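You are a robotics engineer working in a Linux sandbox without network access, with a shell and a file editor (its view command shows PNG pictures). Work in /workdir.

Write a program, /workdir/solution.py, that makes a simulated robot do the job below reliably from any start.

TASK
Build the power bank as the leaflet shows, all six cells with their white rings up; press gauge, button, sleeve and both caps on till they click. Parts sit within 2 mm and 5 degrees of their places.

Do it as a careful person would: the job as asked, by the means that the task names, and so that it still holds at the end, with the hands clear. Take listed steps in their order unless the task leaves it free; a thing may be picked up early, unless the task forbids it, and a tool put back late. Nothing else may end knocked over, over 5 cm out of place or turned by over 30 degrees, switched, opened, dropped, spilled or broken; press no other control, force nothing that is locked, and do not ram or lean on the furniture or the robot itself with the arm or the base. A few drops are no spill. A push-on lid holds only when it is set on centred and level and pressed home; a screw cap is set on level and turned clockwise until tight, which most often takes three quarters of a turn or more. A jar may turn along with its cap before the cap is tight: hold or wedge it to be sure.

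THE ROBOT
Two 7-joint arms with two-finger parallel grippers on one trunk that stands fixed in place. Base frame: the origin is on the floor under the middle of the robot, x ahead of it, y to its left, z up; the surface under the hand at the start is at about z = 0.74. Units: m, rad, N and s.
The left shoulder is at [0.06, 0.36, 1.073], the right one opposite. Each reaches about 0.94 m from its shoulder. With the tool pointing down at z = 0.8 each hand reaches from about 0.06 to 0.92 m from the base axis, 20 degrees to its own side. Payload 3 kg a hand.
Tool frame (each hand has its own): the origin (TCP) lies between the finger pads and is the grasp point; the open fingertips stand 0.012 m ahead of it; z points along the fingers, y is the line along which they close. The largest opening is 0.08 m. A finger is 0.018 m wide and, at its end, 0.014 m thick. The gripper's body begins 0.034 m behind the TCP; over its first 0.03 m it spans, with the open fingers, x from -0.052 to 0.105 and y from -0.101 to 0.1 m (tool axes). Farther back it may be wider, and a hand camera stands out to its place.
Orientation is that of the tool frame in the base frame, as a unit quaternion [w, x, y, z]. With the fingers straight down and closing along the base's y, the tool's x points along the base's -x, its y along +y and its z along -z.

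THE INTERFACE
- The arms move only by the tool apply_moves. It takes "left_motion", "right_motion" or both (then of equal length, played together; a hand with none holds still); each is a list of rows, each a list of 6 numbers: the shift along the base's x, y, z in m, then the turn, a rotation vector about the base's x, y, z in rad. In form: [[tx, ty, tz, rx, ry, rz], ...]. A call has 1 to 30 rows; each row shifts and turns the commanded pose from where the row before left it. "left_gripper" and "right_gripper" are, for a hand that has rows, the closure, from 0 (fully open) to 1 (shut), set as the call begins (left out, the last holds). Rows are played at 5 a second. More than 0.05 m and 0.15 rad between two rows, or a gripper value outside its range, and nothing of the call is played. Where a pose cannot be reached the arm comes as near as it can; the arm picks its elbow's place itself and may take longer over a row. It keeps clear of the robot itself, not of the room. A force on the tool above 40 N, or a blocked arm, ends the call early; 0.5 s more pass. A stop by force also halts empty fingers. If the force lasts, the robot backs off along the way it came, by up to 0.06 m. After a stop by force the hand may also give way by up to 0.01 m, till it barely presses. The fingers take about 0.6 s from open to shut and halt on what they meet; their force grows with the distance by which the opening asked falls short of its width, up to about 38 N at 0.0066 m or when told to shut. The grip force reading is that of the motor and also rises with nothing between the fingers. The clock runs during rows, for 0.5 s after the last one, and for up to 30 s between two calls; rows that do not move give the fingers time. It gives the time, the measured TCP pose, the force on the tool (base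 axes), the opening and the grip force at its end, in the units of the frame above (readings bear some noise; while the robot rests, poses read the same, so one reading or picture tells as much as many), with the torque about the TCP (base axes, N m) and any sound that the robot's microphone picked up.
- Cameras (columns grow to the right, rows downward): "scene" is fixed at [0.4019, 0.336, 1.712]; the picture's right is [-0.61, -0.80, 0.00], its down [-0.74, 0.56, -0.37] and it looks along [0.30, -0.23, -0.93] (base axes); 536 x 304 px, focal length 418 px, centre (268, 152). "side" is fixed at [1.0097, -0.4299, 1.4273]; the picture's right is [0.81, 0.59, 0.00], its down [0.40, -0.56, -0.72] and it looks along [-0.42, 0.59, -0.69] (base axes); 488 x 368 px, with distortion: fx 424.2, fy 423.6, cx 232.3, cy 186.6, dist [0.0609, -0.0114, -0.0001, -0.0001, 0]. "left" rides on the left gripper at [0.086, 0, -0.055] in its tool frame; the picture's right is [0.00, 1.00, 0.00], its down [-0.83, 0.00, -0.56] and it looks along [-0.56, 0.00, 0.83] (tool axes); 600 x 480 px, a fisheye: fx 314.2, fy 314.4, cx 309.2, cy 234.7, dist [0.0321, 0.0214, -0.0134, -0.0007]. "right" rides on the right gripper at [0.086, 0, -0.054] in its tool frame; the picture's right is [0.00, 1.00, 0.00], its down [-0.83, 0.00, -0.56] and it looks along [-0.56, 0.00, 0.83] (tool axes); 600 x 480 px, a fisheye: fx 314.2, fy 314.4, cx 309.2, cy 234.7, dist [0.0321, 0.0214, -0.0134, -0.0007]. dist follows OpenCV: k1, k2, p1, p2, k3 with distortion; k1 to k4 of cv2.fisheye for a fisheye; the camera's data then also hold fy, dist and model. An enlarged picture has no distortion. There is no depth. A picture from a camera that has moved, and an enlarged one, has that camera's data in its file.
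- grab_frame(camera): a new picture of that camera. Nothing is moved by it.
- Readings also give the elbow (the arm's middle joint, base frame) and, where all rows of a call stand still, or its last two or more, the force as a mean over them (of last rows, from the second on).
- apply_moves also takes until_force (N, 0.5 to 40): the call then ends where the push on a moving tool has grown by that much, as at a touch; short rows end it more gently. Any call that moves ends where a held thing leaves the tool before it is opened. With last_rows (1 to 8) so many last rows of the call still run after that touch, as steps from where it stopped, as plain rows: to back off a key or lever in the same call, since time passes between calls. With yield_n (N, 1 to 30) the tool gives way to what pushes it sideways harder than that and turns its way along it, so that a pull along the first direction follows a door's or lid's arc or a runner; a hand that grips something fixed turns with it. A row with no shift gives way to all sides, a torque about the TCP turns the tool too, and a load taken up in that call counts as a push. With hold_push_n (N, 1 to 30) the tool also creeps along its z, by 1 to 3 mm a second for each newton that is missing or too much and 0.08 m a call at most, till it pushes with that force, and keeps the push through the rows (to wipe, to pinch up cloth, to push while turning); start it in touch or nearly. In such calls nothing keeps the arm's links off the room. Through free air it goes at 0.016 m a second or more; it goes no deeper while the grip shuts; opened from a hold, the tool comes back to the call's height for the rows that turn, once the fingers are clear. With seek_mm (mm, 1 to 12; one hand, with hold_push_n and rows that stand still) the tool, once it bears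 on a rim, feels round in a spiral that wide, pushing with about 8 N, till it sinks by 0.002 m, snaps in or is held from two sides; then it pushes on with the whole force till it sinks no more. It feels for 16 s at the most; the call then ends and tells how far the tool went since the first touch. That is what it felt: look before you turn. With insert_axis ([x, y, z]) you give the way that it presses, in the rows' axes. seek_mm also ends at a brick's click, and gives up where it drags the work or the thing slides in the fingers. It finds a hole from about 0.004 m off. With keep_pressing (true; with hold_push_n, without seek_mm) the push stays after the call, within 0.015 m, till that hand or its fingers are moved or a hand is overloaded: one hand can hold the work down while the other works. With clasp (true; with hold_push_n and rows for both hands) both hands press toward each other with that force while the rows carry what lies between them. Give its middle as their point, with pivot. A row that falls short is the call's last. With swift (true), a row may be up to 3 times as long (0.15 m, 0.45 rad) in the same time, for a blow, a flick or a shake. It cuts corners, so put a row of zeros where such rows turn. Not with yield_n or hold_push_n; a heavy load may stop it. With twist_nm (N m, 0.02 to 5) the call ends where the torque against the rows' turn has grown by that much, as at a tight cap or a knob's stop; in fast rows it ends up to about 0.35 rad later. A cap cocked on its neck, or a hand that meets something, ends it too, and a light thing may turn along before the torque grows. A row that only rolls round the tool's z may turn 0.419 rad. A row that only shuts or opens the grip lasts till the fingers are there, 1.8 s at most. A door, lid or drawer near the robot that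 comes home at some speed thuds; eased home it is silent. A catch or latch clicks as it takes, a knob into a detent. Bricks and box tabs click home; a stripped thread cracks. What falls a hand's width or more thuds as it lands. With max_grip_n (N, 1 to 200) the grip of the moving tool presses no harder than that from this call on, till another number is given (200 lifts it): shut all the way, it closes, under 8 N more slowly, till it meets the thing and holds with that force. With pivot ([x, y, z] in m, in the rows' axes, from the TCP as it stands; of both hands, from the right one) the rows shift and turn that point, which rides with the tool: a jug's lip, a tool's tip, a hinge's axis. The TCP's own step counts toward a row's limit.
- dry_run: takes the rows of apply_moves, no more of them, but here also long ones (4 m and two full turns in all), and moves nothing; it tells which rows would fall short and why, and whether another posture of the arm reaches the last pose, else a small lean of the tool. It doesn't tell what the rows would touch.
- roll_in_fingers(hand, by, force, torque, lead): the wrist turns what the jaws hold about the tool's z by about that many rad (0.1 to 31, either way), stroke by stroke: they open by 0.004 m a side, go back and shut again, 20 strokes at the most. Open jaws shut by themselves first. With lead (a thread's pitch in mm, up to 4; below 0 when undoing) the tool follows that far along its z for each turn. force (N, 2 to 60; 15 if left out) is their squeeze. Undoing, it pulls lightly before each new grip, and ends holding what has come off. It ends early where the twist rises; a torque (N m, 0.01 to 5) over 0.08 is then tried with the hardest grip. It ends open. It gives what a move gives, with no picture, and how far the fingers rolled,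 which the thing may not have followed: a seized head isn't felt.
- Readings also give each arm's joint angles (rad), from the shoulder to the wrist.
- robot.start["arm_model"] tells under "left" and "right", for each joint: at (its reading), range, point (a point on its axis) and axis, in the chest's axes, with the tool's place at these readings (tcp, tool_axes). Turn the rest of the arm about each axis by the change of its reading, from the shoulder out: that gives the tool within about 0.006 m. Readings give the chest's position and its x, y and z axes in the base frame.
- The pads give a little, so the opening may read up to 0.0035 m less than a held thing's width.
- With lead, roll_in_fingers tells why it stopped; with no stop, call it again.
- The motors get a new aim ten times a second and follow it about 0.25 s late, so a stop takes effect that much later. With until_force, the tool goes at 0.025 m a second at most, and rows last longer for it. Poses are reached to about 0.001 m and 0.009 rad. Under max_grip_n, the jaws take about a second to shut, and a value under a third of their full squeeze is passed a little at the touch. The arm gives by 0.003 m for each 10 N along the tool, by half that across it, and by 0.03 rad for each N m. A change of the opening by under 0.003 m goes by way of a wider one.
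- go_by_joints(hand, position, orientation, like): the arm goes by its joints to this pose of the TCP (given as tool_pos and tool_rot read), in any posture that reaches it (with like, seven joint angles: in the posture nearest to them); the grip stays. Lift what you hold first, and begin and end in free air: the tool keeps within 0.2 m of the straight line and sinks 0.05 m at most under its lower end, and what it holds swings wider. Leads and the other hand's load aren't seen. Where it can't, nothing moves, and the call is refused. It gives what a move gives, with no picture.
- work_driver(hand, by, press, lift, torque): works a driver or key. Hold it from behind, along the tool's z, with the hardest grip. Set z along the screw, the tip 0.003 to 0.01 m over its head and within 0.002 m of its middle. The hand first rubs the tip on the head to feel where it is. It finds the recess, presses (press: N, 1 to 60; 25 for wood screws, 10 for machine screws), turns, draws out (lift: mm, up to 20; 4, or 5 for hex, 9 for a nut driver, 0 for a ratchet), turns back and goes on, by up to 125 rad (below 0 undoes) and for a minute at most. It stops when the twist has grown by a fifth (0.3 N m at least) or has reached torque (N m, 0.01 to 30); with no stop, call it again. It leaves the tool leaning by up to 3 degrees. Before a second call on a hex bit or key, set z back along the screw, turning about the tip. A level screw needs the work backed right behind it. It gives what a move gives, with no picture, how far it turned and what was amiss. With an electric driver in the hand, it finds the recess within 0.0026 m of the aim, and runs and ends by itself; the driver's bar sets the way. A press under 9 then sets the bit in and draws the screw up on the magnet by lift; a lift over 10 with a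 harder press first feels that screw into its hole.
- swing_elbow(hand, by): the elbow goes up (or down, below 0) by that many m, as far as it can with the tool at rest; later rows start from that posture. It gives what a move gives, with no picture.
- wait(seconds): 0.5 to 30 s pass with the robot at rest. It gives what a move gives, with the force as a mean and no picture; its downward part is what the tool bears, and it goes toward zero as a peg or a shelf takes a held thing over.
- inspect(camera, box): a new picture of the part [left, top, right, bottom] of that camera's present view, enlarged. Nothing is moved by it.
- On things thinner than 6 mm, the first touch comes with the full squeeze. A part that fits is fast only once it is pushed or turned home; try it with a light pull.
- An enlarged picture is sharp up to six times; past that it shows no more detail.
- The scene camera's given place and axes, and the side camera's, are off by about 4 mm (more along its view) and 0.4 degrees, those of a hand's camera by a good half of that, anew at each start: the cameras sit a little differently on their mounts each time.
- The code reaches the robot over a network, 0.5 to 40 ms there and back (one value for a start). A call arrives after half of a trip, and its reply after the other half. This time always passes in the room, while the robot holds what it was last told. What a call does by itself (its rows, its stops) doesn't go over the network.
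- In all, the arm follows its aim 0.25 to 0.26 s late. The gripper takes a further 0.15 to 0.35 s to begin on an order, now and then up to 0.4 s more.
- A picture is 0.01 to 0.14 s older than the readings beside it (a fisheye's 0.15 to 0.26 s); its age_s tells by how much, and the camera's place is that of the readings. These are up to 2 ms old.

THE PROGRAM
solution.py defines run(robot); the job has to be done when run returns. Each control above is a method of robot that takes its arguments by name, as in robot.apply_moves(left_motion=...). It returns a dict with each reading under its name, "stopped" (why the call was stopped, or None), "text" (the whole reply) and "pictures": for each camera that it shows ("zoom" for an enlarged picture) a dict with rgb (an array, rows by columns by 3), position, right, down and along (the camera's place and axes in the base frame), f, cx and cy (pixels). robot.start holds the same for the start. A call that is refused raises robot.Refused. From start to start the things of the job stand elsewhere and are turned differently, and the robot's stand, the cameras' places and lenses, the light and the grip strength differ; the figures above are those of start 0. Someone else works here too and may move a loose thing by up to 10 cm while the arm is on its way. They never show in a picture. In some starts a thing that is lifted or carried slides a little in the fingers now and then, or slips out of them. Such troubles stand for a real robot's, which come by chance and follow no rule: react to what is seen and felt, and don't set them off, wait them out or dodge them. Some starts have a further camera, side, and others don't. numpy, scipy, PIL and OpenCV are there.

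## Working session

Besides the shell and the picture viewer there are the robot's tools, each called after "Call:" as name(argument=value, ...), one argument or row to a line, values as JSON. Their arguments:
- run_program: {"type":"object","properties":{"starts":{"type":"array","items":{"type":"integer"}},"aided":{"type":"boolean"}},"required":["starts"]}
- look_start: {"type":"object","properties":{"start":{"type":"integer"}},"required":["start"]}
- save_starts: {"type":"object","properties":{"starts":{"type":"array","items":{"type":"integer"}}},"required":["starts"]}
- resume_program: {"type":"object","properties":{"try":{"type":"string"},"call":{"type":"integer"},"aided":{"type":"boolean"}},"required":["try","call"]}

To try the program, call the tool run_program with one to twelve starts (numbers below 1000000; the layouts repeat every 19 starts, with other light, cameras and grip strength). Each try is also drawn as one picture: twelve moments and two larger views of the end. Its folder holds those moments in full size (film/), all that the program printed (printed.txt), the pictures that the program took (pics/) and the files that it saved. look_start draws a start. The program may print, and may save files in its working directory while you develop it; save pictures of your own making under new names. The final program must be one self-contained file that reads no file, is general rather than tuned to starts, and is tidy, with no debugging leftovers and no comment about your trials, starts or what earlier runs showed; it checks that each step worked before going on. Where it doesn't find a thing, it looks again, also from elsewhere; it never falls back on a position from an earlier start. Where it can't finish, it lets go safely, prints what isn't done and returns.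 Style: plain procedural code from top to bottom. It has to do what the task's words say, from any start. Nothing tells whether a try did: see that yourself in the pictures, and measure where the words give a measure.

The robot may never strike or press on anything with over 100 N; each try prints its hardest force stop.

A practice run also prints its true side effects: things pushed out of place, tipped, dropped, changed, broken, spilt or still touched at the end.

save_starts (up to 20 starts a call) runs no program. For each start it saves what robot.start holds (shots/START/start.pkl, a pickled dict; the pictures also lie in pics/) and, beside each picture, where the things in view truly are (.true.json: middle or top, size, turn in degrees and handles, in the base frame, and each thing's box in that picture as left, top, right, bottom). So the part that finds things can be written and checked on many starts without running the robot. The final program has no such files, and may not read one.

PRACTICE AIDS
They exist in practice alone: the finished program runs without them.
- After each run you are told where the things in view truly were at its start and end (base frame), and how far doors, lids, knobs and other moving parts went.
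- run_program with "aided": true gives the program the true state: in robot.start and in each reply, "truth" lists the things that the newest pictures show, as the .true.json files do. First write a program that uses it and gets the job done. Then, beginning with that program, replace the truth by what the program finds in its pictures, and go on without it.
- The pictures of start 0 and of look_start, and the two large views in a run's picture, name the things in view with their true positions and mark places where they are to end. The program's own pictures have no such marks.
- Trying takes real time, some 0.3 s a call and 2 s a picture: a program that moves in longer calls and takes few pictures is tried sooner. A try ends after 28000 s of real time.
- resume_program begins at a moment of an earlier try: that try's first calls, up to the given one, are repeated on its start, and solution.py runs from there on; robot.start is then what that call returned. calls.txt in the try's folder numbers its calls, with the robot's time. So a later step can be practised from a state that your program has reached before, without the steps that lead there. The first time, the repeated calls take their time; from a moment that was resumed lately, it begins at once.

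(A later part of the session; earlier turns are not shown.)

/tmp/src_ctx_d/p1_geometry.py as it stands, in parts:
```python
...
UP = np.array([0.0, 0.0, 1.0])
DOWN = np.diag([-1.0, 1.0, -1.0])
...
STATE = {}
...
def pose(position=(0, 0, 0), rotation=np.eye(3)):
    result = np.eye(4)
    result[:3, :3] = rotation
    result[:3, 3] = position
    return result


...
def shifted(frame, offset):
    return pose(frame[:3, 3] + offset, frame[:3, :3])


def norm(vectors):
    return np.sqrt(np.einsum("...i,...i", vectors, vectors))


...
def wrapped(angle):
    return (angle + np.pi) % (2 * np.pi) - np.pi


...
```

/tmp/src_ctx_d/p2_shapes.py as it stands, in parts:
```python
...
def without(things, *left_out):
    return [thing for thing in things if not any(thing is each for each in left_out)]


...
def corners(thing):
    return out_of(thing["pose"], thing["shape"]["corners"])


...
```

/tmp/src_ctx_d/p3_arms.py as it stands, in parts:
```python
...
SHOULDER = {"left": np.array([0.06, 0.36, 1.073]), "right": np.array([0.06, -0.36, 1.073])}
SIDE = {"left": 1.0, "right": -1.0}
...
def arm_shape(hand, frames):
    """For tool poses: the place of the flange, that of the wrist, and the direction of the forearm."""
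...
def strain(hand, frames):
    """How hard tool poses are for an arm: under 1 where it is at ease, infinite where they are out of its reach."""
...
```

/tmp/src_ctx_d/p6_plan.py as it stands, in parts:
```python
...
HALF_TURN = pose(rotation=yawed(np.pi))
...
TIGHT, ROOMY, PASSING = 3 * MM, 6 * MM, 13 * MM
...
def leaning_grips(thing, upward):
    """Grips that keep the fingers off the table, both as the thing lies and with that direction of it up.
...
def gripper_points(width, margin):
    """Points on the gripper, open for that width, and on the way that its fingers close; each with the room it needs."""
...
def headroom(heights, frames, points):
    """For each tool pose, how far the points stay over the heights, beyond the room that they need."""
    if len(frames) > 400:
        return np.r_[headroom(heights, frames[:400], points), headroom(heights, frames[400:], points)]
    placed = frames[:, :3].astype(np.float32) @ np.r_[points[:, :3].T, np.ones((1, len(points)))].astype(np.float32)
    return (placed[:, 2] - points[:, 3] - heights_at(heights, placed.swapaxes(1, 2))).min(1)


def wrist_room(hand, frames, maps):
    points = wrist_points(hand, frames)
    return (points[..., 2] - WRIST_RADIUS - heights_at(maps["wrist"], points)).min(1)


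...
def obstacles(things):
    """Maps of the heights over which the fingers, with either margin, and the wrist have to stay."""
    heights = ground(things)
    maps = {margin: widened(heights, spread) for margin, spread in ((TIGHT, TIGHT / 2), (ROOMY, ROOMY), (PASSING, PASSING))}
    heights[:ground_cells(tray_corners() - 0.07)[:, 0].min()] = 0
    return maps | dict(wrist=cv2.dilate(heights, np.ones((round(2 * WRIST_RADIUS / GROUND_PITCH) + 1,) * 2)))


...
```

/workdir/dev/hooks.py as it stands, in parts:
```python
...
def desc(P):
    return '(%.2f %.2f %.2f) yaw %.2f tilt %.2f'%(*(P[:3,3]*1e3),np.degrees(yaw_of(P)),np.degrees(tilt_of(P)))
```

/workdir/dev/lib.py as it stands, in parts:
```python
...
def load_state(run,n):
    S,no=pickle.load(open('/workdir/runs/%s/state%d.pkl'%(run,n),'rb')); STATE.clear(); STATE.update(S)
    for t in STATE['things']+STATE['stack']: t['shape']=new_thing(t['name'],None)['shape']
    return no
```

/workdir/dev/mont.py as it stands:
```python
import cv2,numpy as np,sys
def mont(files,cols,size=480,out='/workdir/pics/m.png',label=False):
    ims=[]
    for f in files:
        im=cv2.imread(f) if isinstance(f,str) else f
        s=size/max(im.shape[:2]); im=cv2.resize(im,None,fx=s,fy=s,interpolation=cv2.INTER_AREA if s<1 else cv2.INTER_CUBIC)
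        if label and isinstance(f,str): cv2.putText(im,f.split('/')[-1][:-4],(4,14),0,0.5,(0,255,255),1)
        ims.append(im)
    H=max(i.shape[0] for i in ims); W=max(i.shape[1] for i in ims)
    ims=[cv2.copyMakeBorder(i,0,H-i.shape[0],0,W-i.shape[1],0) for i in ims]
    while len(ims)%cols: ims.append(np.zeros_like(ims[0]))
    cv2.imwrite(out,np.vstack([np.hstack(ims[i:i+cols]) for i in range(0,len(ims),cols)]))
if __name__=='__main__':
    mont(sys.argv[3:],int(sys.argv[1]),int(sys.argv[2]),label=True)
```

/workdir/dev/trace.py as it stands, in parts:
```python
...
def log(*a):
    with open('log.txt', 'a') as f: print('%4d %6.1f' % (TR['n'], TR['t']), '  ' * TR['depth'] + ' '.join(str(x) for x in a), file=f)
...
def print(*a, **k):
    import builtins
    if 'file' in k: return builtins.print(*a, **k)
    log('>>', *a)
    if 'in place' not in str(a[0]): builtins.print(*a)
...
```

View /workdir/pics/m.png

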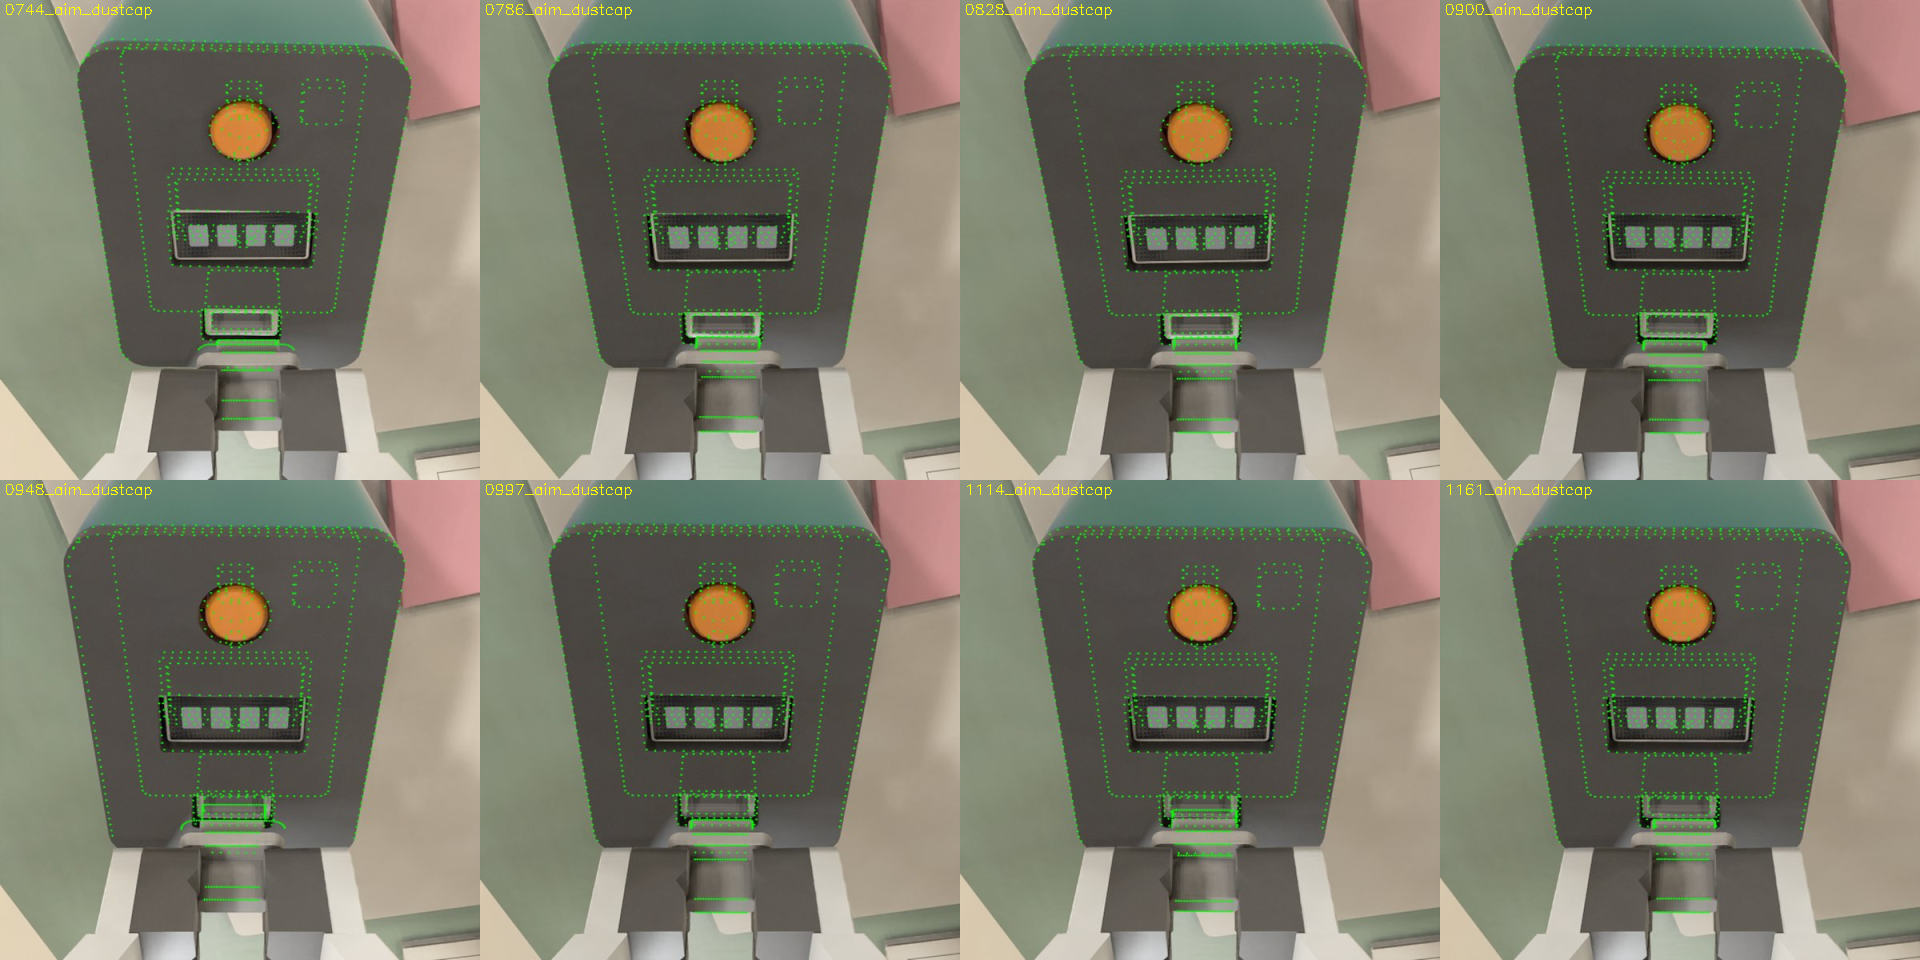

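```bash
cd /workdir && cat > dev/n3.py <<'E'
import glob,re,sys
import numpy as np
for name in sys.argv[1:]:
  print('==',name)
  for r in sorted(glob.glob('/workdir/runs/03[1-9]_*')):
    L=open(r+'/log.txt').read().split('\n'); M=[l for l in open(r+'/moves.txt')]
    out=[]; on=False
    for l in L:
        if ' TAKE '+name in l: on=True; out.append('|'); n0=int(l.split()[0])
        if on and '  grip (' in l: out.append(re.search(r'grip \((.*?)\)',l)[1]+';')
        if on and 'feel_in done' in l:
            n=int(l.split()[0]); zs=[re.search(r'\((\S+) (\S+) (\S+)\)',m) for m in M if n0<int(m.split()[0])<=n and 'lower<feel_in' in m]
            out.append(l.split()[-1]+' '+','.join(z[3] for z in zs)); on=False
    print(r[-11:],' '.join(out)[:200])
E
python3 dev/n3.py "dust cap" gauge button
```

```text
== dust cap
031_start76 | -0.44 0.07 22.86; -0.50 -0.03 22.97; True 854.10,854.10
031_start77 | -0.01 0.02 22.46; -1.60 -0.20 23.48; True 853.20
031_start78 
031_start79 | 4.80 -0.47 24.97; | -0.39 0.19 22.56; -1.54 0.28 23.25; True 853.90
031_start80 | -1.66 0.25 23.21; -1.52 0.22 23.08; True 854.50,854.50,852.90
031_start81 | 0.40 0.09 23.48; 0.90 0.01 23.16; True 845.40
032_start82 
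032_start83 | -1.93 0.48 23.31; -1.82 0.40 23.36; True 853.80
032_start84 
032_start85 | -2.34 -0.29 23.43; -2.44 -0.37 23.61; False 853.70,853.90,854.00,853.60 | -2.96 -0.25 23.51; -3.04 -0.36 23.68; False 854.40,853.70,853.40,853.50 | -2.63 -0.19 23.39; -2.91 0.26 23.67; False 853.80,
032_start86 | -0.07 0.34 22.67; -0.16 0.08 22.88; True 849.90
032_start87 | -2.81 -0.30 22.90; -2.88 0.07 23.10; True 848.60,848.40,844.60
032_start88 | -0.46 0.40 23.06; -0.98 0.66 23.57; True 854.90,854.70,853.90
032_start89 | -1.01 0.31 23.38; -1.23 0.31 23.53; True 849.00
032_start90 | 0.09 0.34 24.66; | -1.86 0.11 23.05; -2.67 0.21 23.84; True 854.00
032_start91 | -1.67 0.01 23.62; -1.83 -0.08 23.80; True 848.20
032_start92 
032_start93 | -0.46 -0.49 22.78; -0.31 -0.45 23.01; True 849.80
== gauge
031_start76 | 1.16 -0.00 15.34; | 0.42 0.00 16.30; 2.99 -0.08 21.54; done  | 0.11 0.09 17.72; 0.44 0.05 17.36; True 839.10
031_start77 | 0.39 0.00 15.18; | 0.78 0.00 15.72; 0.99 -0.01 15.71; True 837.70
031_start78 
031_start79 | -0.27 -0.02 16.54; -0.19 0.01 16.49; True 838.00
031_start80 | | 0.55 -0.01 15.05; 0.70 0.00 14.96; True 837.00
031_start81 | -1.31 0.00 17.65; | -0.24 -0.07 15.62; -0.18 -0.05 15.64; True 832.50
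032_start82 
032_start83 | 0.38 0.02 16.12; 0.79 0.00 15.90; True 838.20
032_start84 
032_start85 | -3.28 -0.15 17.98; | 0.51 -0.03 15.97; 1.11 -0.02 15.64; True 837.80
032_start86 | 0.94 0.00 16.32; 0.93 0.03 16.34; True 838.20
032_start87 | 0.57 -0.00 15.81; | -0.82 -0.02 14.62; -0.79 -0.03 14.66; True 831.40
032_start88 | 4.23 0.03 15.11; | 1.29 0.02 17.25; 0.88 0.03 17.23; True 839.60
032_start89 | -1.98 -0.08 16.49; | | -1.80 -0.00 17.47; | -0.85 -0.03 15.92; -0.81 -0.04 15.92; True 832.50
032_start90 | 1.15 0.03 16.18; 1.29 0.03 16.09; True 838.00
032_start91 | 0.74 -0.06 18.36; 0.76 -0.05 18.41; True 835.10
032_start92 
032_start93 | | 0.86 -0.01 14.80; | 1.62 0.00 16.97; 1.94 -0.02 16.74; True 838.70
== button
031_start76 | 0.59 -0.05 14.83; 0.72 -0.03 14.78; True 838.00
031_start77 | -0.85 0.09 14.18; -1.02 0.08 14.30; True 837.60
031_start78 
031_start79 | -0.28 -0.20 15.70; -0.22 -0.10 15.65; True 839.00
031_start80 | 1.32 0.02 16.48; | | -3.10 -0.00 15.29; -3.15 -0.02 15.39; True 838.00
031_start81 | 0.07 -0.03 14.72; 0.41 -0.06 14.52; True 833.80
032_start82 
032_start83 | -8.84 -0.02 14.56; | -0.98 -0.02 15.79; -1.67 0.03 16.46; True 839.90
032_start84 
032_start85 | -1.13 -0.11 15.12; -0.95 -0.17 15.01; True 837.70
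032_start86 | -3.42 -0.14 18.91; | -1.24 0.04 14.69; -1.00 0.03 14.70; True 841.10,838.70
032_start87 | -2.32 -0.03 16.72; | -0.15 0.14 15.28; 0.03 0.13 15.24; True 833.90
032_start88 | -0.06 0.06 17.20; 0.11 -0.04 17.16; True 841.50
032_start89 | 0.08 0.04 14.65; -0.15 0.02 14.88; True 832.90
032_start90 | 0.85 -0.08 16.09; | -0.35 -0.01 14.11; -0.40 0.02 14.20; True 837.30
032_start91 | -0.49 0.02 14.87; -0.64 0.00 15.10; True 833.70
032_start92 
032_start93 | 0.24 0.01 14.89; 0.20 0.00 14.93; True 838.50
```

```bash
cd /workdir && python3 dev/mont.py 4 480 runs/032_start85/v/1109* runs/032_start85/v/0739* $(ls runs/032_start87/v/*aim_dust* | head -1) $(ls runs/032_start83/v/*aim_dust* | head -1) $(ls runs/032_start86/v/*aim_dust* | head -1) $(ls runs/032_start93/v/*aim_dust* | head -1) runs/032_start85/v/1100* $(ls runs/032_start87/v/*take_dust* | head -1); sed -n 10,75p src/p2_shapes.py
```

```text
CELL_PLACES = grid([-10.5, 10.5], [-21.0, 0.0, 21.0])
PIN_PLACES = grid([0.0], [-10.5, 10.5])
POCKET_PLACES = grid([-92.0, -30.0], [-60.0, -2.0, 56.0])
SWITCH_PLACE, PORT_PLACE = (0, -23), (0, 23)

SLABS = {
    "foot": [slab(52.2, 73.2, 6, 0, 4, "black"), slab(48, 69, 4, 4, 10, "black"), slab(44.7, 65.7, 2.3, 3, 10, None)],
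    "green": [slab(44, 65, 2.2, 0, 1.6, "green")] + [disc(10, 1.6, 1.9, "metal", at) for at in CELL_PLACES],
    "grey": [slab(44, 65, 2.2, 0, 11.6, "grey")] + [disc(18.9, 1.6, 11.6, None, at) for at in CELL_PLACES]
            + [disc(12, 0, 1.6, None, at) for at in CELL_PLACES],
    "cell": [disc(14, 0, 0.6, "metal"), disc(18.3, 0.6, 64.1, "purple"), disc(14, 64.1, 64.6, "white"),
             disc(7.8, 64.6, 64.9, "metal")],
    "red": [slab(44, 65, 2.2, 0, 9.6, "red")] + [disc(18.8, 0, 8, None, at) for at in CELL_PLACES]
           + [disc(12, 8, 9.6, None, at) for at in CELL_PLACES] + [disc(2.9, 9.6, 15.2, "red", at) for at in PIN_PLACES],
    "yellow": [slab(43, 64, 2.2, 0, 1.1, "yellow")] + [slab(8, 54, 0, 1.1, 1.2, "metal", (x, 0)) for x in (-10.5, 10.5)]
              + [disc(3.8, 0, 1.1, None, at) for at in PIN_PLACES],
    "blue": [slab(43, 64, 2.2, 0, 1.6, "blue"), slab(29.2, 15.2, 0, 1.6, 3.6, "black"), slab(26.7, 12.7, 0, 1.6, 3.6, None),
             slab(15.4, 8, 0, 1.6, 12.7, "metal", PORT_PLACE), slab(12.8, 5.4, 0, 1.6, 12.7, None, PORT_PLACE),
             slab(6, 6, 0, 1.6, 4.6, "metal", SWITCH_PLACE), disc(3.4, 4.6, 6.2, "black", SWITCH_PLACE),
             slab(7, 7, 0, 1.6, 5.1, "black", (-14, -23))] + [disc(3.8, 0, 1.6, None, at) for at in PIN_PLACES],
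    "gauge": [slab(26, 12, 0.5, 0, 10, "white"), slab(25, 11, 0, 9.8, 10, "black")]
             + [slab(3.6, 5, 0, 9.8, 10, "metal", (x, 0)) for x in (-8.1, -2.7, 2.7, 8.1)],
    "button": [disc(10.3, 0.2, 3.8, "orange"), disc(10, 3.8, 9.8, "orange"), disc(8.7, 9.8, 10.6, "orange")],
    "sleeve": [slab(52.3, 73.3, 6.2, 0, 80, "teal"), slab(48.75, 69.85, 3.8, 0, 80, None)],
    "top cap": [slab(48, 69, 4, 0, 4, "black"), slab(52.2, 73.2, 6, 4, 8, "black"), disc(11.4, 0, 8, None, SWITCH_PLACE),
                slab(27.4, 13.4, 1, 0, 8, None), slab(16.7, 9.3, 1, 0, 8, None, PORT_PLACE)],
    "dust cap": [slab(12, 4.8, 0.5, 0, 6.5, "white"), slab(19, 12, 2.7, 6.5, 9, "white"),
                 slab(12, 4, 1.3, 9, 17.2, "white")],
    "cell tray": [slab(260, 230, 6, 0, 5, "white"), slab(52, 31.5, 1, 5, 14, "pink", (75, -75))]
                 + [slab(25, 25, 4, 5, 18, "white", at) for at in POCKET_PLACES]
                 + [slab(19.2, 19.2, 1, 5, 18, None, at) for at in POCKET_PLACES],
    "board tray": [slab(260, 230, 6, 0, 5, "white"), slab(52, 31.5, 1, 5, 14, "pink", (-75, 75)),
                   slab(52, 31.5, 1, 5, 14, "pink", (-75, -2)), slab(11.6, 19, 1, 5, 15, "pink", (71, -88)),
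                   slab(5.7, 13, 0, 5, 15, None, (71, -88))],
    "leaflet": [slab(420, 300, 0, 0, 4, "white")],
}
COLOURS = ["air", "black", "grey", "white", "metal", "table", "green", "purple", "red", "yellow", "blue", "orange",
           "teal", "pink"]
SHAPES = {}
FINGER_EDGES = [[(8.85, 9.37, -5.82), (8.73, 9.34, 8.08)], [(8.85, 1, -5.82), (8.85, 8, -5.82)],
                [(-8.54, 1, -5.97), (-8.54, 8, -5.97)], [(8.85, 7.95, -6.21), (-8.75, 7.81, -6.37)],
                [(8.31, 1, 9.67), (8.31, 9, 9.67)]]


def outline(piece, spacing):
    """Points round a slab, with the outward normal at each."""
    x, y, width, length, radius = piece[:5]
    corners = np.array([(1, 1), (-1, 1), (-1, -1), (1, -1)]) * [width / 2 - radius, length / 2 - radius]
    points, normals = [], []
    for quarter in range(4):
        count = int(round(radius * np.pi / 2 / spacing + (0.5 if radius > 1 else 0)))
        angles = (quarter + (np.arange(count) + 0.5) / max(count, 1)) * np.pi / 2
        side = corners[(quarter + 1) % 4] - corners[quarter]
        steps = int(round(norm(side) / spacing))
        angles = np.r_[angles, np.full(steps, (quarter + 1) * np.pi / 2)]
        along = np.r_[np.zeros(count), (np.arange(steps) + 0.5) / max(steps, 1)]
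        normals.append(np.c_[np.cos(angles), np.sin(angles)])
        points.append(corners[quarter] + radius * normals[-1] + along[:, None] * side)
    return np.vstack(points) + [x, y], np.vstack(normals)


def stuff(shape, points):
    """The number of the colour of what lies at these points of a shape's own frame; 0 for air."""
    layers = shape["layers"]
```

View /workdir/pics/m.png

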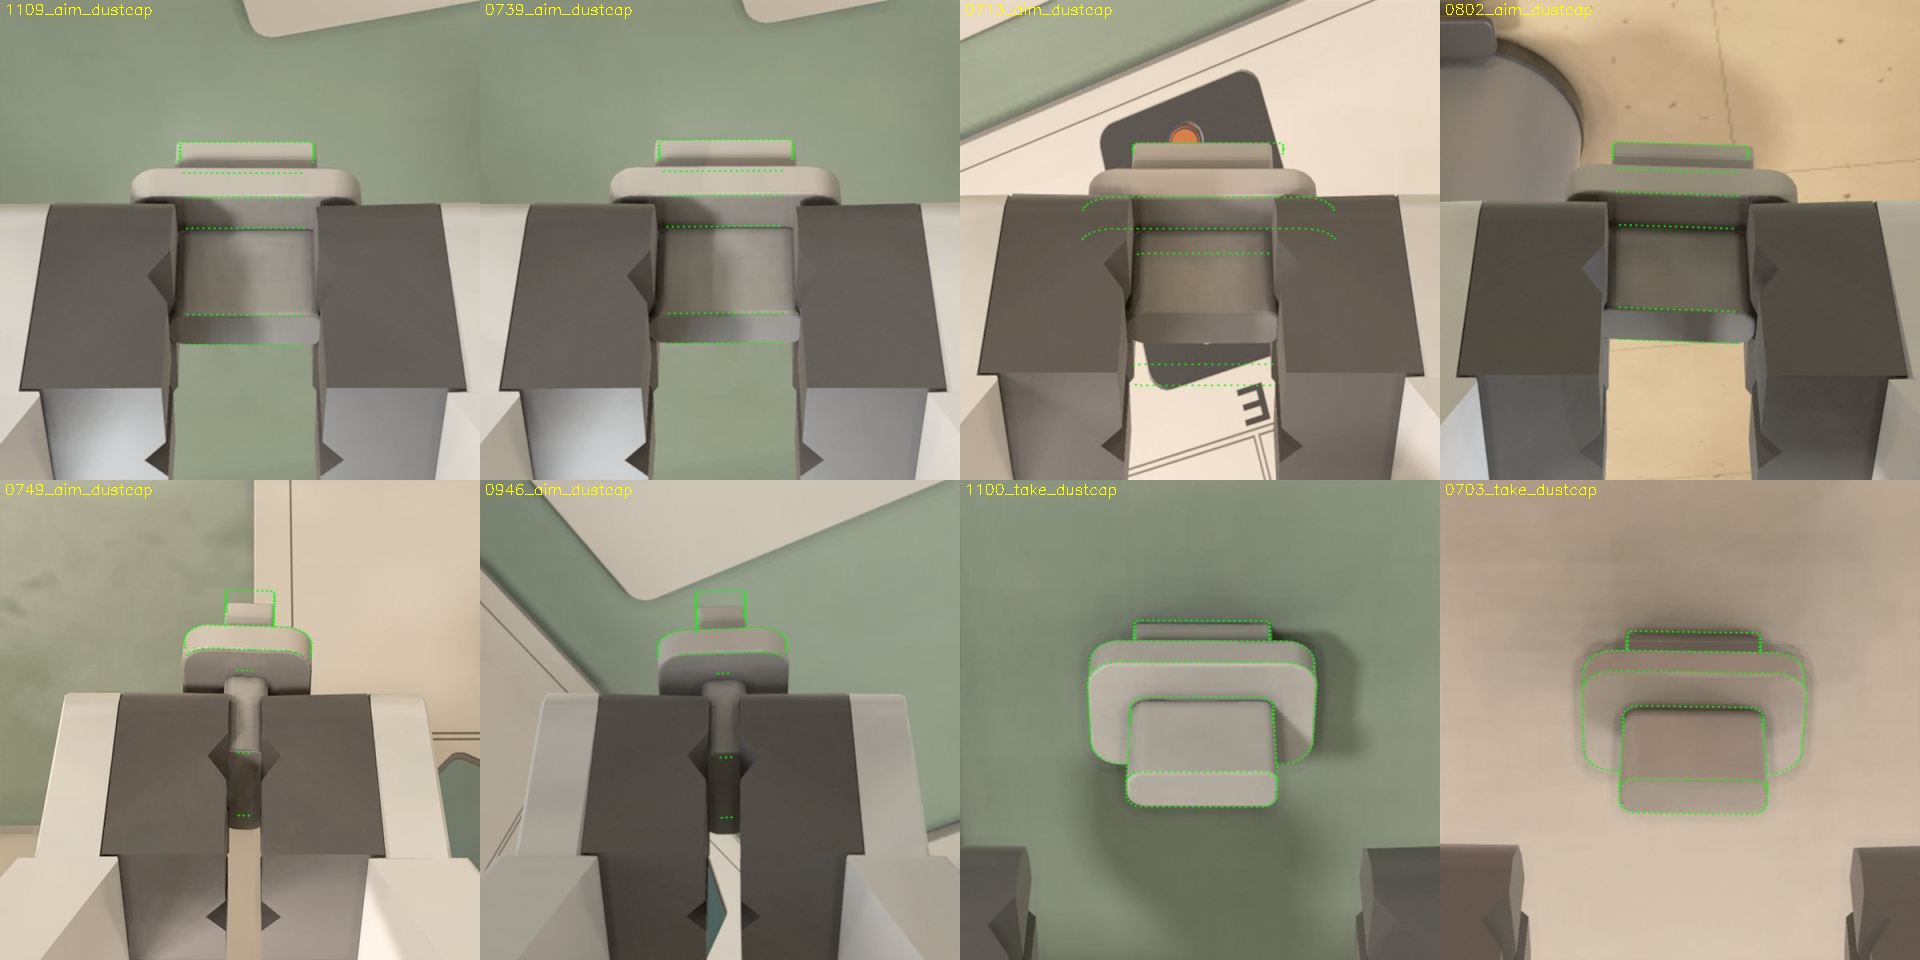

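```bash
cd /workdir && cat > dev/n4.py <<'E'
exec(open('/workdir/dev/lib.py').read())
no=load_state('032_start92',585)
red=[t for t in STATE['things'] if t['name']=='red'][0]
things=STATE['things']; maps=obstacles(without(things,red))
leaf=[t for t in things if t['name']=='leaflet'][0]
print(np.round(corners(leaf),3))
maps2=obstacles(without(things,red,leaf))
seen=set()
for g in leaning_grips(red,UP):
  for flip in (np.eye(4),HALF_TURN):
    F=(red['pose']@g['tool']@flip)[None]; hand='left'
    s=max(strain(hand,F)[0],strain(hand,shifted(F[0],0.07*UP)))
    fl,wr,fo=arm_shape(hand,F); along,ahead,across=F[...,:3,2],-F[...,:3,0],fl-wr
    roll = wrapped(0.785 - SIDE[hand] * np.arctan2(np.sum(np.cross(across, ahead) * along, -1), np.sum(across * ahead, -1)))
    d=norm(wr-SHOULDER[hand])[0]
    if d<0.745:
        w=g['width']
        print('w%.0f'%(w*1e3),desc(F[0]@pose(rotation=DOWN)),'d %.3f roll %.2f strain %.1f'%(d,roll[0],s),'wrist %.0f'%(wrist_room(hand,F,maps)[0]*1e3),'head %.1f'%(headroom(maps[TIGHT],F,gripper_points(w,TIGHT))[0]*1e3),'noleaf %.1f'%(headroom(maps2[TIGHT],F,gripper_points(w,TIGHT))[0]*1e3))
E
python3 dev/n4.py; sed -n '/^def gripper_boxes/,/^$/p' src/p2_shapes.py; tail -45 src/p2_shapes.py
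```

```text
[[ 0.88  0.36  0.74]
 [ 0.87  0.36  0.74]
 [ 1.03  0.36  1.  ]
 [ 1.03  0.36  1.  ]
 [ 0.88 -0.06  0.74]
 [ 0.87 -0.06  0.74]
 [ 1.03 -0.06  1.  ]
 [ 1.03 -0.06  1.  ]]
w44 (917.41 429.40 756.40) yaw -120.40 tilt 22.50 d 0.745 roll -1.15 strain inf wrist 39 head -161.4 noleaf 1.5
w44 (917.41 429.40 756.40) yaw 59.60 tilt 22.50 d 0.745 roll 1.99 strain inf wrist 39 head -161.4 noleaf 1.5
w44 (921.95 437.15 761.12) yaw -120.40 tilt 30.00 d 0.740 roll -1.06 strain inf wrist 45 head -170.0 noleaf 5.9
w44 (921.95 437.15 761.12) yaw 59.60 tilt 30.00 d 0.740 roll 2.09 strain inf wrist 45 head -170.0 noleaf 1.4
w44 (918.45 431.17 757.12) yaw -120.40 tilt 30.00 d 0.738 roll -1.04 strain inf wrist 45 head -164.1 noleaf 1.9
w44 (918.45 431.17 757.12) yaw 59.60 tilt 30.00 d 0.738 roll 2.10 strain inf wrist 45 head -164.1 noleaf -7.6
w44 (920.77 435.13 757.17) yaw -120.40 tilt 30.00 d 0.740 roll -1.05 strain inf wrist 43 head -169.7 noleaf 1.9
w44 (920.77 435.13 757.17) yaw 59.60 tilt 30.00 d 0.740 roll 2.09 strain inf wrist 43 head -169.7 noleaf -2.6
w44 (920.89 435.33 760.97) yaw -120.40 tilt 37.50 d 0.734 roll -0.93 strain inf wrist 49 head -165.2 noleaf 5.6
w44 (920.89 435.33 760.97) yaw 59.60 tilt 37.50 d 0.734 roll 2.21 strain inf wrist 49 head -165.2 noleaf -14.3
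w44 (918.48 431.23 757.32) yaw -120.40 tilt 37.50 d 0.732 roll -0.92 strain inf wrist 52 head -167.7 noleaf 2.0
w44 (918.48 431.23 757.32) yaw 59.60 tilt 37.50 d 0.732 roll 2.22 strain inf wrist 52 head -167.7 noleaf -18.0
w44 (919.75 433.38 757.35) yaw -120.40 tilt 37.50 d 0.733 roll -0.93 strain inf wrist 48 head -168.8 noleaf 2.0
w44 (919.75 433.38 757.35) yaw 59.60 tilt 37.50 d 0.733 roll 2.21 strain inf wrist 48 head -168.8 noleaf -17.9
w44 (919.84 433.55 760.55) yaw -120.40 tilt 45.00 d 0.729 roll -0.80 strain inf wrist 52 head -170.9 noleaf 5.4
w44 (919.84 433.55 760.55) yaw 59.60 tilt 45.00 d 0.729 roll 2.34 strain inf wrist 52 head -170.9 noleaf -29.7
w44 (920.20 434.16 757.02) yaw -120.40 tilt 45.00 d 0.730 roll -0.80 strain inf wrist 45 head -174.5 noleaf 1.8
w44 (920.20 434.16 757.02) yaw 59.60 tilt 45.00 d 0.730 roll 2.34 strain inf wrist 45 head -174.5 noleaf -33.3
w44 (917.60 429.73 756.69) yaw -120.40 tilt 52.50 d 0.726 roll -0.67 strain inf wrist 35 head -174.1 noleaf -3.0
w44 (917.60 429.73 756.69) yaw 59.60 tilt 52.50 d 0.726 roll 2.48 strain inf wrist 35 head -174.1 noleaf -47.8
w44 (916.87 428.48 755.46) yaw -120.40 tilt 60.00 d 0.726 roll -0.54 strain inf wrist 10 head -180.7 noleaf -12.9
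w44 (916.87 428.48 755.46) yaw 59.60 tilt 60.00 d 0.726 roll 2.60 strain inf wrist 10 head -180.7 noleaf -62.1
w44 (917.31 429.23 755.32) yaw -120.40 tilt 67.50 d 0.728 roll -0.42 strain inf wrist -16 head -186.3 noleaf -21.3
w44 (917.31 429.23 755.32) yaw 59.60 tilt 67.50 d 0.728 roll 2.72 strain inf wrist -16 head -186.3 noleaf -74.1
w44 (916.30 427.51 754.22) yaw -120.40 tilt 75.00 d 0.731 roll -0.32 strain inf wrist -43 head -193.1 noleaf -30.1
w44 (916.30 427.51 754.22) yaw 59.60 tilt 75.00 d 0.731 roll 2.82 strain inf wrist -43 head -193.1 noleaf -85.7
w44 (930.00 450.86 760.97) yaw -120.40 tilt 37.50 d 0.742 roll -0.95 strain inf wrist 34 head -172.4 noleaf 5.6
w44 (930.00 450.86 760.97) yaw 59.60 tilt 37.50 d 0.742 roll 2.19 strain inf wrist 34 head -172.4 noleaf -14.3
w44 (927.59 446.75 757.32) yaw -120.40 tilt 37.50 d 0.741 roll -0.94 strain inf wrist 37 head -180.6 noleaf 2.0
w44 (927.59 446.75 757.32) yaw 59.60 tilt 37.50 d 0.741 roll 2.20 strain inf wrist 37 head -180.6 noleaf -18.0
w44 (928.85 448.91 757.35) yaw -120.40 tilt 37.50 d 0.742 roll -0.95 strain inf wrist 33 head -180.6 noleaf 2.0
w44 (928.85 448.91 757.35) yaw 59.60 tilt 37.50 d 0.742 roll 2.20 strain inf wrist 33 head -180.6 noleaf -17.9
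w44 (929.31 449.68 757.02) yaw -120.40 tilt 45.00 d 0.739 roll -0.82 strain inf wrist 30 head -190.5 noleaf 1.8
w44 (929.31 449.68 757.02) yaw 59.60 tilt 45.00 d 0.739 roll 2.33 strain inf wrist 30 head -190.5 noleaf -33.3
w44 (928.95 449.07 760.55) yaw -120.40 tilt 45.00 d 0.737 roll -0.82 strain inf wrist 37 head -187.0 noleaf 5.4
w44 (928.95 449.07 760.55) yaw 59.60 tilt 45.00 d 0.737 roll 2.32 strain inf wrist 37 head -187.0 noleaf -29.7
w44 (926.71 445.25 756.69) yaw -120.40 tilt 52.50 d 0.734 roll -0.68 strain inf wrist 29 head -186.3 noleaf -3.0
w44 (926.71 445.25 756.69) yaw 59.60 tilt 52.50 d 0.734 roll 2.46 strain inf wrist 29 head -186.3 noleaf -47.8
w44 (925.98 444.00 755.46) yaw -120.40 tilt 60.00 d 0.734 roll -0.55 strain inf wrist 13 head -193.0 noleaf -12.9
w44 (925.98 444.00 755.46) yaw 59.60 tilt 60.00 d 0.734 roll 2.59 strain inf wrist 13 head -193.0 noleaf -62.1
w44 (912.62 421.24 756.69) yaw -120.40 tilt 22.50 d 0.740 roll -1.14 strain inf wrist 48 head -156.6 noleaf 1.8
w44 (912.62 421.24 756.69) yaw 59.60 tilt 22.50 d 0.740 roll 2.00 strain inf wrist 48 head -156.6 noleaf 1.8
w44 (912.98 421.84 760.23) yaw -120.40 tilt 22.50 d 0.740 roll -1.14 strain inf wrist 52 head -153.0 noleaf 5.3
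w44 (912.98 421.84 760.23) yaw 59.60 tilt 22.50 d 0.740 roll 2.00 strain inf wrist 52 head -153.0 noleaf 5.3
w44 (910.46 417.56 756.55) yaw -120.40 tilt 22.50 d 0.738 roll -1.14 strain inf wrist 50 head -157.8 noleaf 1.7
w44 (910.46 417.56 756.55) yaw 59.60 tilt 22.50 d 0.738 roll 2.00 strain inf wrist 50 head -157.8 noleaf 1.7
w44 (908.30 413.87 756.40) yaw -120.40 tilt 22.50 d 0.736 roll -1.13 strain inf wrist 54 head -157.9 noleaf 1.5
w44 (908.30 413.87 756.40) yaw 59.60 tilt 22.50 d 0.736 roll 2.01 strain inf wrist 54 head -157.9 noleaf 1.5
w44 (912.85 421.62 761.12) yaw -120.40 tilt 30.00 d 0.732 roll -1.04 strain inf wrist 60 head -154.1 noleaf 5.9
w44 (912.85 421.62 761.12) yaw 59.60 tilt 30.00 d 0.732 roll 2.11 strain inf wrist 60 head -154.1 noleaf -3.6
w44 (909.34 415.65 757.12) yaw -120.40 tilt 30.00 d 0.729 roll -1.03 strain inf wrist 60 head -152.1 noleaf 1.9
w44 (909.34 415.65 757.12) yaw 59.60 tilt 30.00 d 0.729 roll 2.12 strain inf wrist 60 head -152.1 noleaf -7.6
w44 (911.66 419.60 757.17) yaw -120.40 tilt 30.00 d 0.731 roll -1.03 strain inf wrist 58 head -162.0 noleaf 1.9
w44 (911.66 419.60 757.17) yaw 59.60 tilt 30.00 d 0.731 roll 2.11 strain inf wrist 58 head -162.0 noleaf -7.6
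w44 (911.78 419.81 760.97) yaw -120.40 tilt 37.50 d 0.725 roll -0.91 strain inf wrist 64 head -153.0 noleaf 5.6
w44 (911.78 419.81 760.97) yaw 59.60 tilt 37.50 d 0.725 roll 2.23 strain inf wrist 64 head -153.0 noleaf -19.3
w44 (909.37 415.70 757.32) yaw -120.40 tilt 37.50 d 0.724 roll -0.91 strain inf wrist 67 head -155.7 noleaf 2.0
w44 (909.37 415.70 757.32) yaw 59.60 tilt 37.50 d 0.724 roll 2.24 strain inf wrist 67 head -155.7 noleaf -23.0
w44 (910.64 417.86 757.35) yaw -120.40 tilt 37.50 d 0.725 roll -0.91 strain inf wrist 63 head -155.4 noleaf 2.0
w44 (910.64 417.86 757.35) yaw 59.60 tilt 37.50 d 0.725 roll 2.23 strain inf wrist 63 head -155.4 noleaf -22.9
w44 (910.74 418.02 760.55) yaw -120.40 tilt 45.00 d 0.721 roll -0.79 strain inf wrist 66 head -152.5 noleaf 5.4
w44 (910.74 418.02 760.55) yaw 59.60 tilt 45.00 d 0.721 roll 2.36 strain inf wrist 66 head -152.5 noleaf -34.7
w44 (911.09 418.63 757.02) yaw -120.40 tilt 45.00 d 0.722 roll -0.78 strain inf wrist 62 head -159.8 noleaf 1.8
w44 (911.09 418.63 757.02) yaw 59.60 tilt 45.00 d 0.722 roll 2.36 strain inf wrist 62 head -159.8 noleaf -38.3
w44 (908.50 414.20 756.69) yaw -120.40 tilt 52.50 d 0.719 roll -0.62 strain 1.9 wrist 36 head -155.7 noleaf -3.0
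w44 (908.50 414.20 756.69) yaw 59.60 tilt 52.50 d 0.719 roll 2.52 strain 1.9 wrist 36 head -155.7 noleaf -52.8
w44 (909.25 415.49 756.07) yaw -120.40 tilt 60.00 d 0.720 roll -0.49 strain inf wrist 12 head -161.8 noleaf -12.3
w44 (909.25 415.49 756.07) yaw 59.60 tilt 60.00 d 0.720 roll 2.65 strain inf wrist 12 head -161.8 noleaf -61.5
w44 (908.20 413.70 755.32) yaw -120.40 tilt 67.50 d 0.720 roll -0.42 strain inf wrist -14 head -167.9 noleaf -21.3
w44 (908.20 413.70 755.32) yaw 59.60 tilt 67.50 d 0.720 roll 2.72 strain inf wrist -14 head -167.9 noleaf -74.1
w44 (911.12 418.68 754.21) yaw -120.40 tilt 75.00 d 0.727 roll -0.32 strain inf wrist -42 head -180.8 noleaf -30.2
w44 (911.12 418.68 754.21) yaw 59.60 tilt 75.00 d 0.727 roll 2.82 strain inf wrist -42 head -180.8 noleaf -85.7
w65 (915.87 440.80 756.04) yaw 149.60 tilt 15.00 d 0.743 roll -3.10 strain inf wrist 133 head 1.8 noleaf 1.8
w65 (915.87 440.80 756.04) yaw -30.40 tilt 15.00 d 0.743 roll 0.04 strain inf wrist 133 head 1.8 noleaf 1.8
w65 (921.55 437.47 756.69) yaw 149.60 tilt 22.50 d 0.734 roll 3.10 strain inf wrist 117 head 1.8 noleaf 1.8
w65 (921.55 437.47 756.69) yaw -30.40 tilt 22.50 d 0.734 roll -0.04 strain inf wrist 117 head 1.8 noleaf 1.8
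w65 (922.15 437.11 760.23) yaw 149.60 tilt 22.50 d 0.733 roll 3.10 strain inf wrist 120 head 5.3 noleaf 5.3
w65 (922.15 437.11 760.23) yaw -30.40 tilt 22.50 d 0.733 roll -0.04 strain inf wrist 120 head 5.3 noleaf 5.3
w65 (917.87 439.63 756.55) yaw 149.60 tilt 22.50 d 0.730 roll 3.10 strain inf wrist 117 head 1.7 noleaf 1.7
w65 (917.87 439.63 756.55) yaw -30.40 tilt 22.50 d 0.730 roll -0.04 strain inf wrist 117 head 1.7 noleaf 1.7
w65 (914.18 441.79 756.40) yaw 149.60 tilt 22.50 d 0.727 roll 3.09 strain inf wrist 117 head 1.5 noleaf 1.5
w65 (914.18 441.79 756.40) yaw -30.40 tilt 22.50 d 0.727 roll -0.05 strain inf wrist 117 head 1.5 noleaf 1.5
w65 (921.93 437.24 761.12) yaw 149.60 tilt 30.00 d 0.721 roll 2.99 strain inf wrist 102 head 5.9 noleaf 5.9
w65 (921.93 437.24 761.12) yaw -30.40 tilt 30.00 d 0.721 roll -0.15 strain inf wrist 102 head 1.4 noleaf 1.4
w65 (915.95 440.75 757.12) yaw 149.60 tilt 30.00 d 0.717 roll 2.94 strain 3.4 wrist 94 head 1.9 noleaf 1.9
w65 (915.95 440.75 757.12) yaw -30.40 tilt 30.00 d 0.717 roll -0.20 strain 1.9 wrist 94 head -2.6 noleaf -2.6
w65 (919.91 438.43 757.17) yaw 149.60 tilt 30.00 d 0.721 roll 2.99 strain inf wrist 98 head 1.9 noleaf 1.9
w65 (919.91 438.43 757.17) yaw -30.40 tilt 30.00 d 0.721 roll -0.16 strain inf wrist 98 head -2.6 noleaf -2.6
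w65 (920.11 438.31 760.97) yaw 149.60 tilt 37.50 d 0.713 roll 2.73 strain 2.3 wrist 80 head 5.6 noleaf 5.6
w65 (920.11 438.31 760.97) yaw -30.40 tilt 37.50 d 0.713 roll -0.41 strain 0.8 wrist 80 head -14.3 noleaf -14.3
w65 (916.01 440.72 757.32) yaw 149.60 tilt 37.50 d 0.711 roll 2.71 strain 2.3 wrist 76 head 2.0 noleaf 2.0
w65 (916.01 440.72 757.32) yaw -30.40 tilt 37.50 d 0.711 roll -0.44 strain 0.8 wrist 76 head -18.0 noleaf -18.0
w65 (918.16 439.45 757.35) yaw 149.60 tilt 37.50 d 0.712 roll 2.72 strain 2.3 wrist 76 head 2.0 noleaf 2.0
w65 (918.16 439.45 757.35) yaw -30.40 tilt 37.50 d 0.712 roll -0.42 strain 0.8 wrist 76 head -17.9 noleaf -17.9
w65 (918.33 439.36 760.55) yaw 149.60 tilt 45.00 d 0.708 roll 2.48 strain 0.7 wrist 56 head 5.4 noleaf 5.4
w65 (918.33 439.36 760.55) yaw -30.40 tilt 45.00 d 0.708 roll -0.67 strain 0.7 wrist 56 head -29.7 noleaf -29.7
w65 (918.94 439.00 757.02) yaw 149.60 tilt 45.00 d 0.709 roll 2.48 strain 0.7 wrist 52 head 1.8 noleaf 1.8
w65 (918.94 439.00 757.02) yaw -30.40 tilt 45.00 d 0.709 roll -0.66 strain 0.7 wrist 52 head -33.3 noleaf -33.3
w65 (914.51 441.60 756.69) yaw 149.60 tilt 52.50 d 0.704 roll 2.21 strain 0.7 wrist 27 head -3.0 noleaf -3.0
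w65 (914.51 441.60 756.69) yaw -30.40 tilt 52.50 d 0.704 roll -0.93 strain 0.7 wrist 27 head -47.8 noleaf -47.8
w65 (913.26 442.33 755.46) yaw 149.60 tilt 60.00 d 0.703 roll 1.96 strain 0.7 wrist -1 head -12.9 noleaf -12.9
w65 (913.26 442.33 755.46) yaw -30.40 tilt 60.00 d 0.703 roll -1.18 strain 0.7 wrist -1 head -62.1 noleaf -62.1
w65 (914.01 441.89 755.32) yaw 149.60 tilt 67.50 d 0.704 roll 1.76 strain 0.7 wrist -28 head -21.3 noleaf -21.3
w65 (914.01 441.89 755.32) yaw -30.40 tilt 67.50 d 0.704 roll -1.38 strain 0.7 wrist -28 head -74.1 noleaf -74.1
w65 (912.29 442.90 754.22) yaw 149.60 tilt 75.00 d 0.703 roll 1.60 strain 0.6 wrist -57 head -30.2 noleaf -30.2
w65 (912.29 442.90 754.22) yaw -30.40 tilt 75.00 d 0.703 roll -1.54 strain 0.6 wrist -57 head -85.7 noleaf -85.7
def gripper_boxes(gap):
    """The gripper as boxes in the tool frame, each as its low and its high corner; y counts both ways."""
    side = gap / 2 / MM
    return MM * np.array([[(-9, side, -8), (9, side + 14, 12)], [(-10.5, side, -20), (10.5, side + 20, -8)],
                          [(-10.5, side, -36), (10.5, side + 26, -20)], [(-24, -1, -42), (24, 102, -34)],
                          [(-33, -1, -110), (33, 103, -42)], [(-54, -1, -90), (-24, 18, -44)],
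                          [(24, -1, -110), (112, 18, -46)], [(-48, -1, -260), (48, 48, -90)]])

    return shape


def new_thing(name, frame):
    if name not in SHAPES:
        SHAPES[name] = build_shape(SLABS[name])
    return {"name": name, "pose": frame, "shape": SHAPES[name]}


def without(things, *left_out):
    return [thing for thing in things if not any(thing is each for each in left_out)]


def middle(thing):
    return out_of(thing["pose"], thing["shape"]["middle"])


def corners(thing):
    return out_of(thing["pose"], thing["shape"]["corners"])


def cloud(thing):
    return out_of(thing["pose"], thing["shape"]["cloud"])


def gripper_boxes(gap):
    """The gripper as boxes in the tool frame, each as its low and its high corner; y counts both ways."""
    side = gap / 2 / MM
    return MM * np.array([[(-9, side, -8), (9, side + 14, 12)], [(-10.5, side, -20), (10.5, side + 20, -8)],
                          [(-10.5, side, -36), (10.5, side + 26, -20)], [(-24, -1, -42), (24, 102, -34)],
                          [(-33, -1, -110), (33, 103, -42)], [(-54, -1, -90), (-24, 18, -44)],
                          [(24, -1, -110), (112, 18, -46)], [(-48, -1, -260), (48, 48, -90)]])


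def box_distance(boxes, points):
    """How far points of the tool frame lie outside the nearest of these boxes; below zero within one."""
    x, y, z = points[..., 0], np.abs(points[..., 1]), points[..., 2]
    nearest = np.full(x.shape, np.inf)
    for low, high in boxes:
        beyond = np.maximum(np.maximum(np.maximum(low[0] - x, x - high[0]), np.maximum(low[1] - y, y - high[1])),
                            np.maximum(low[2] - z, z - high[2]))
        nearest = np.minimum(nearest, beyond)
    return nearest
```

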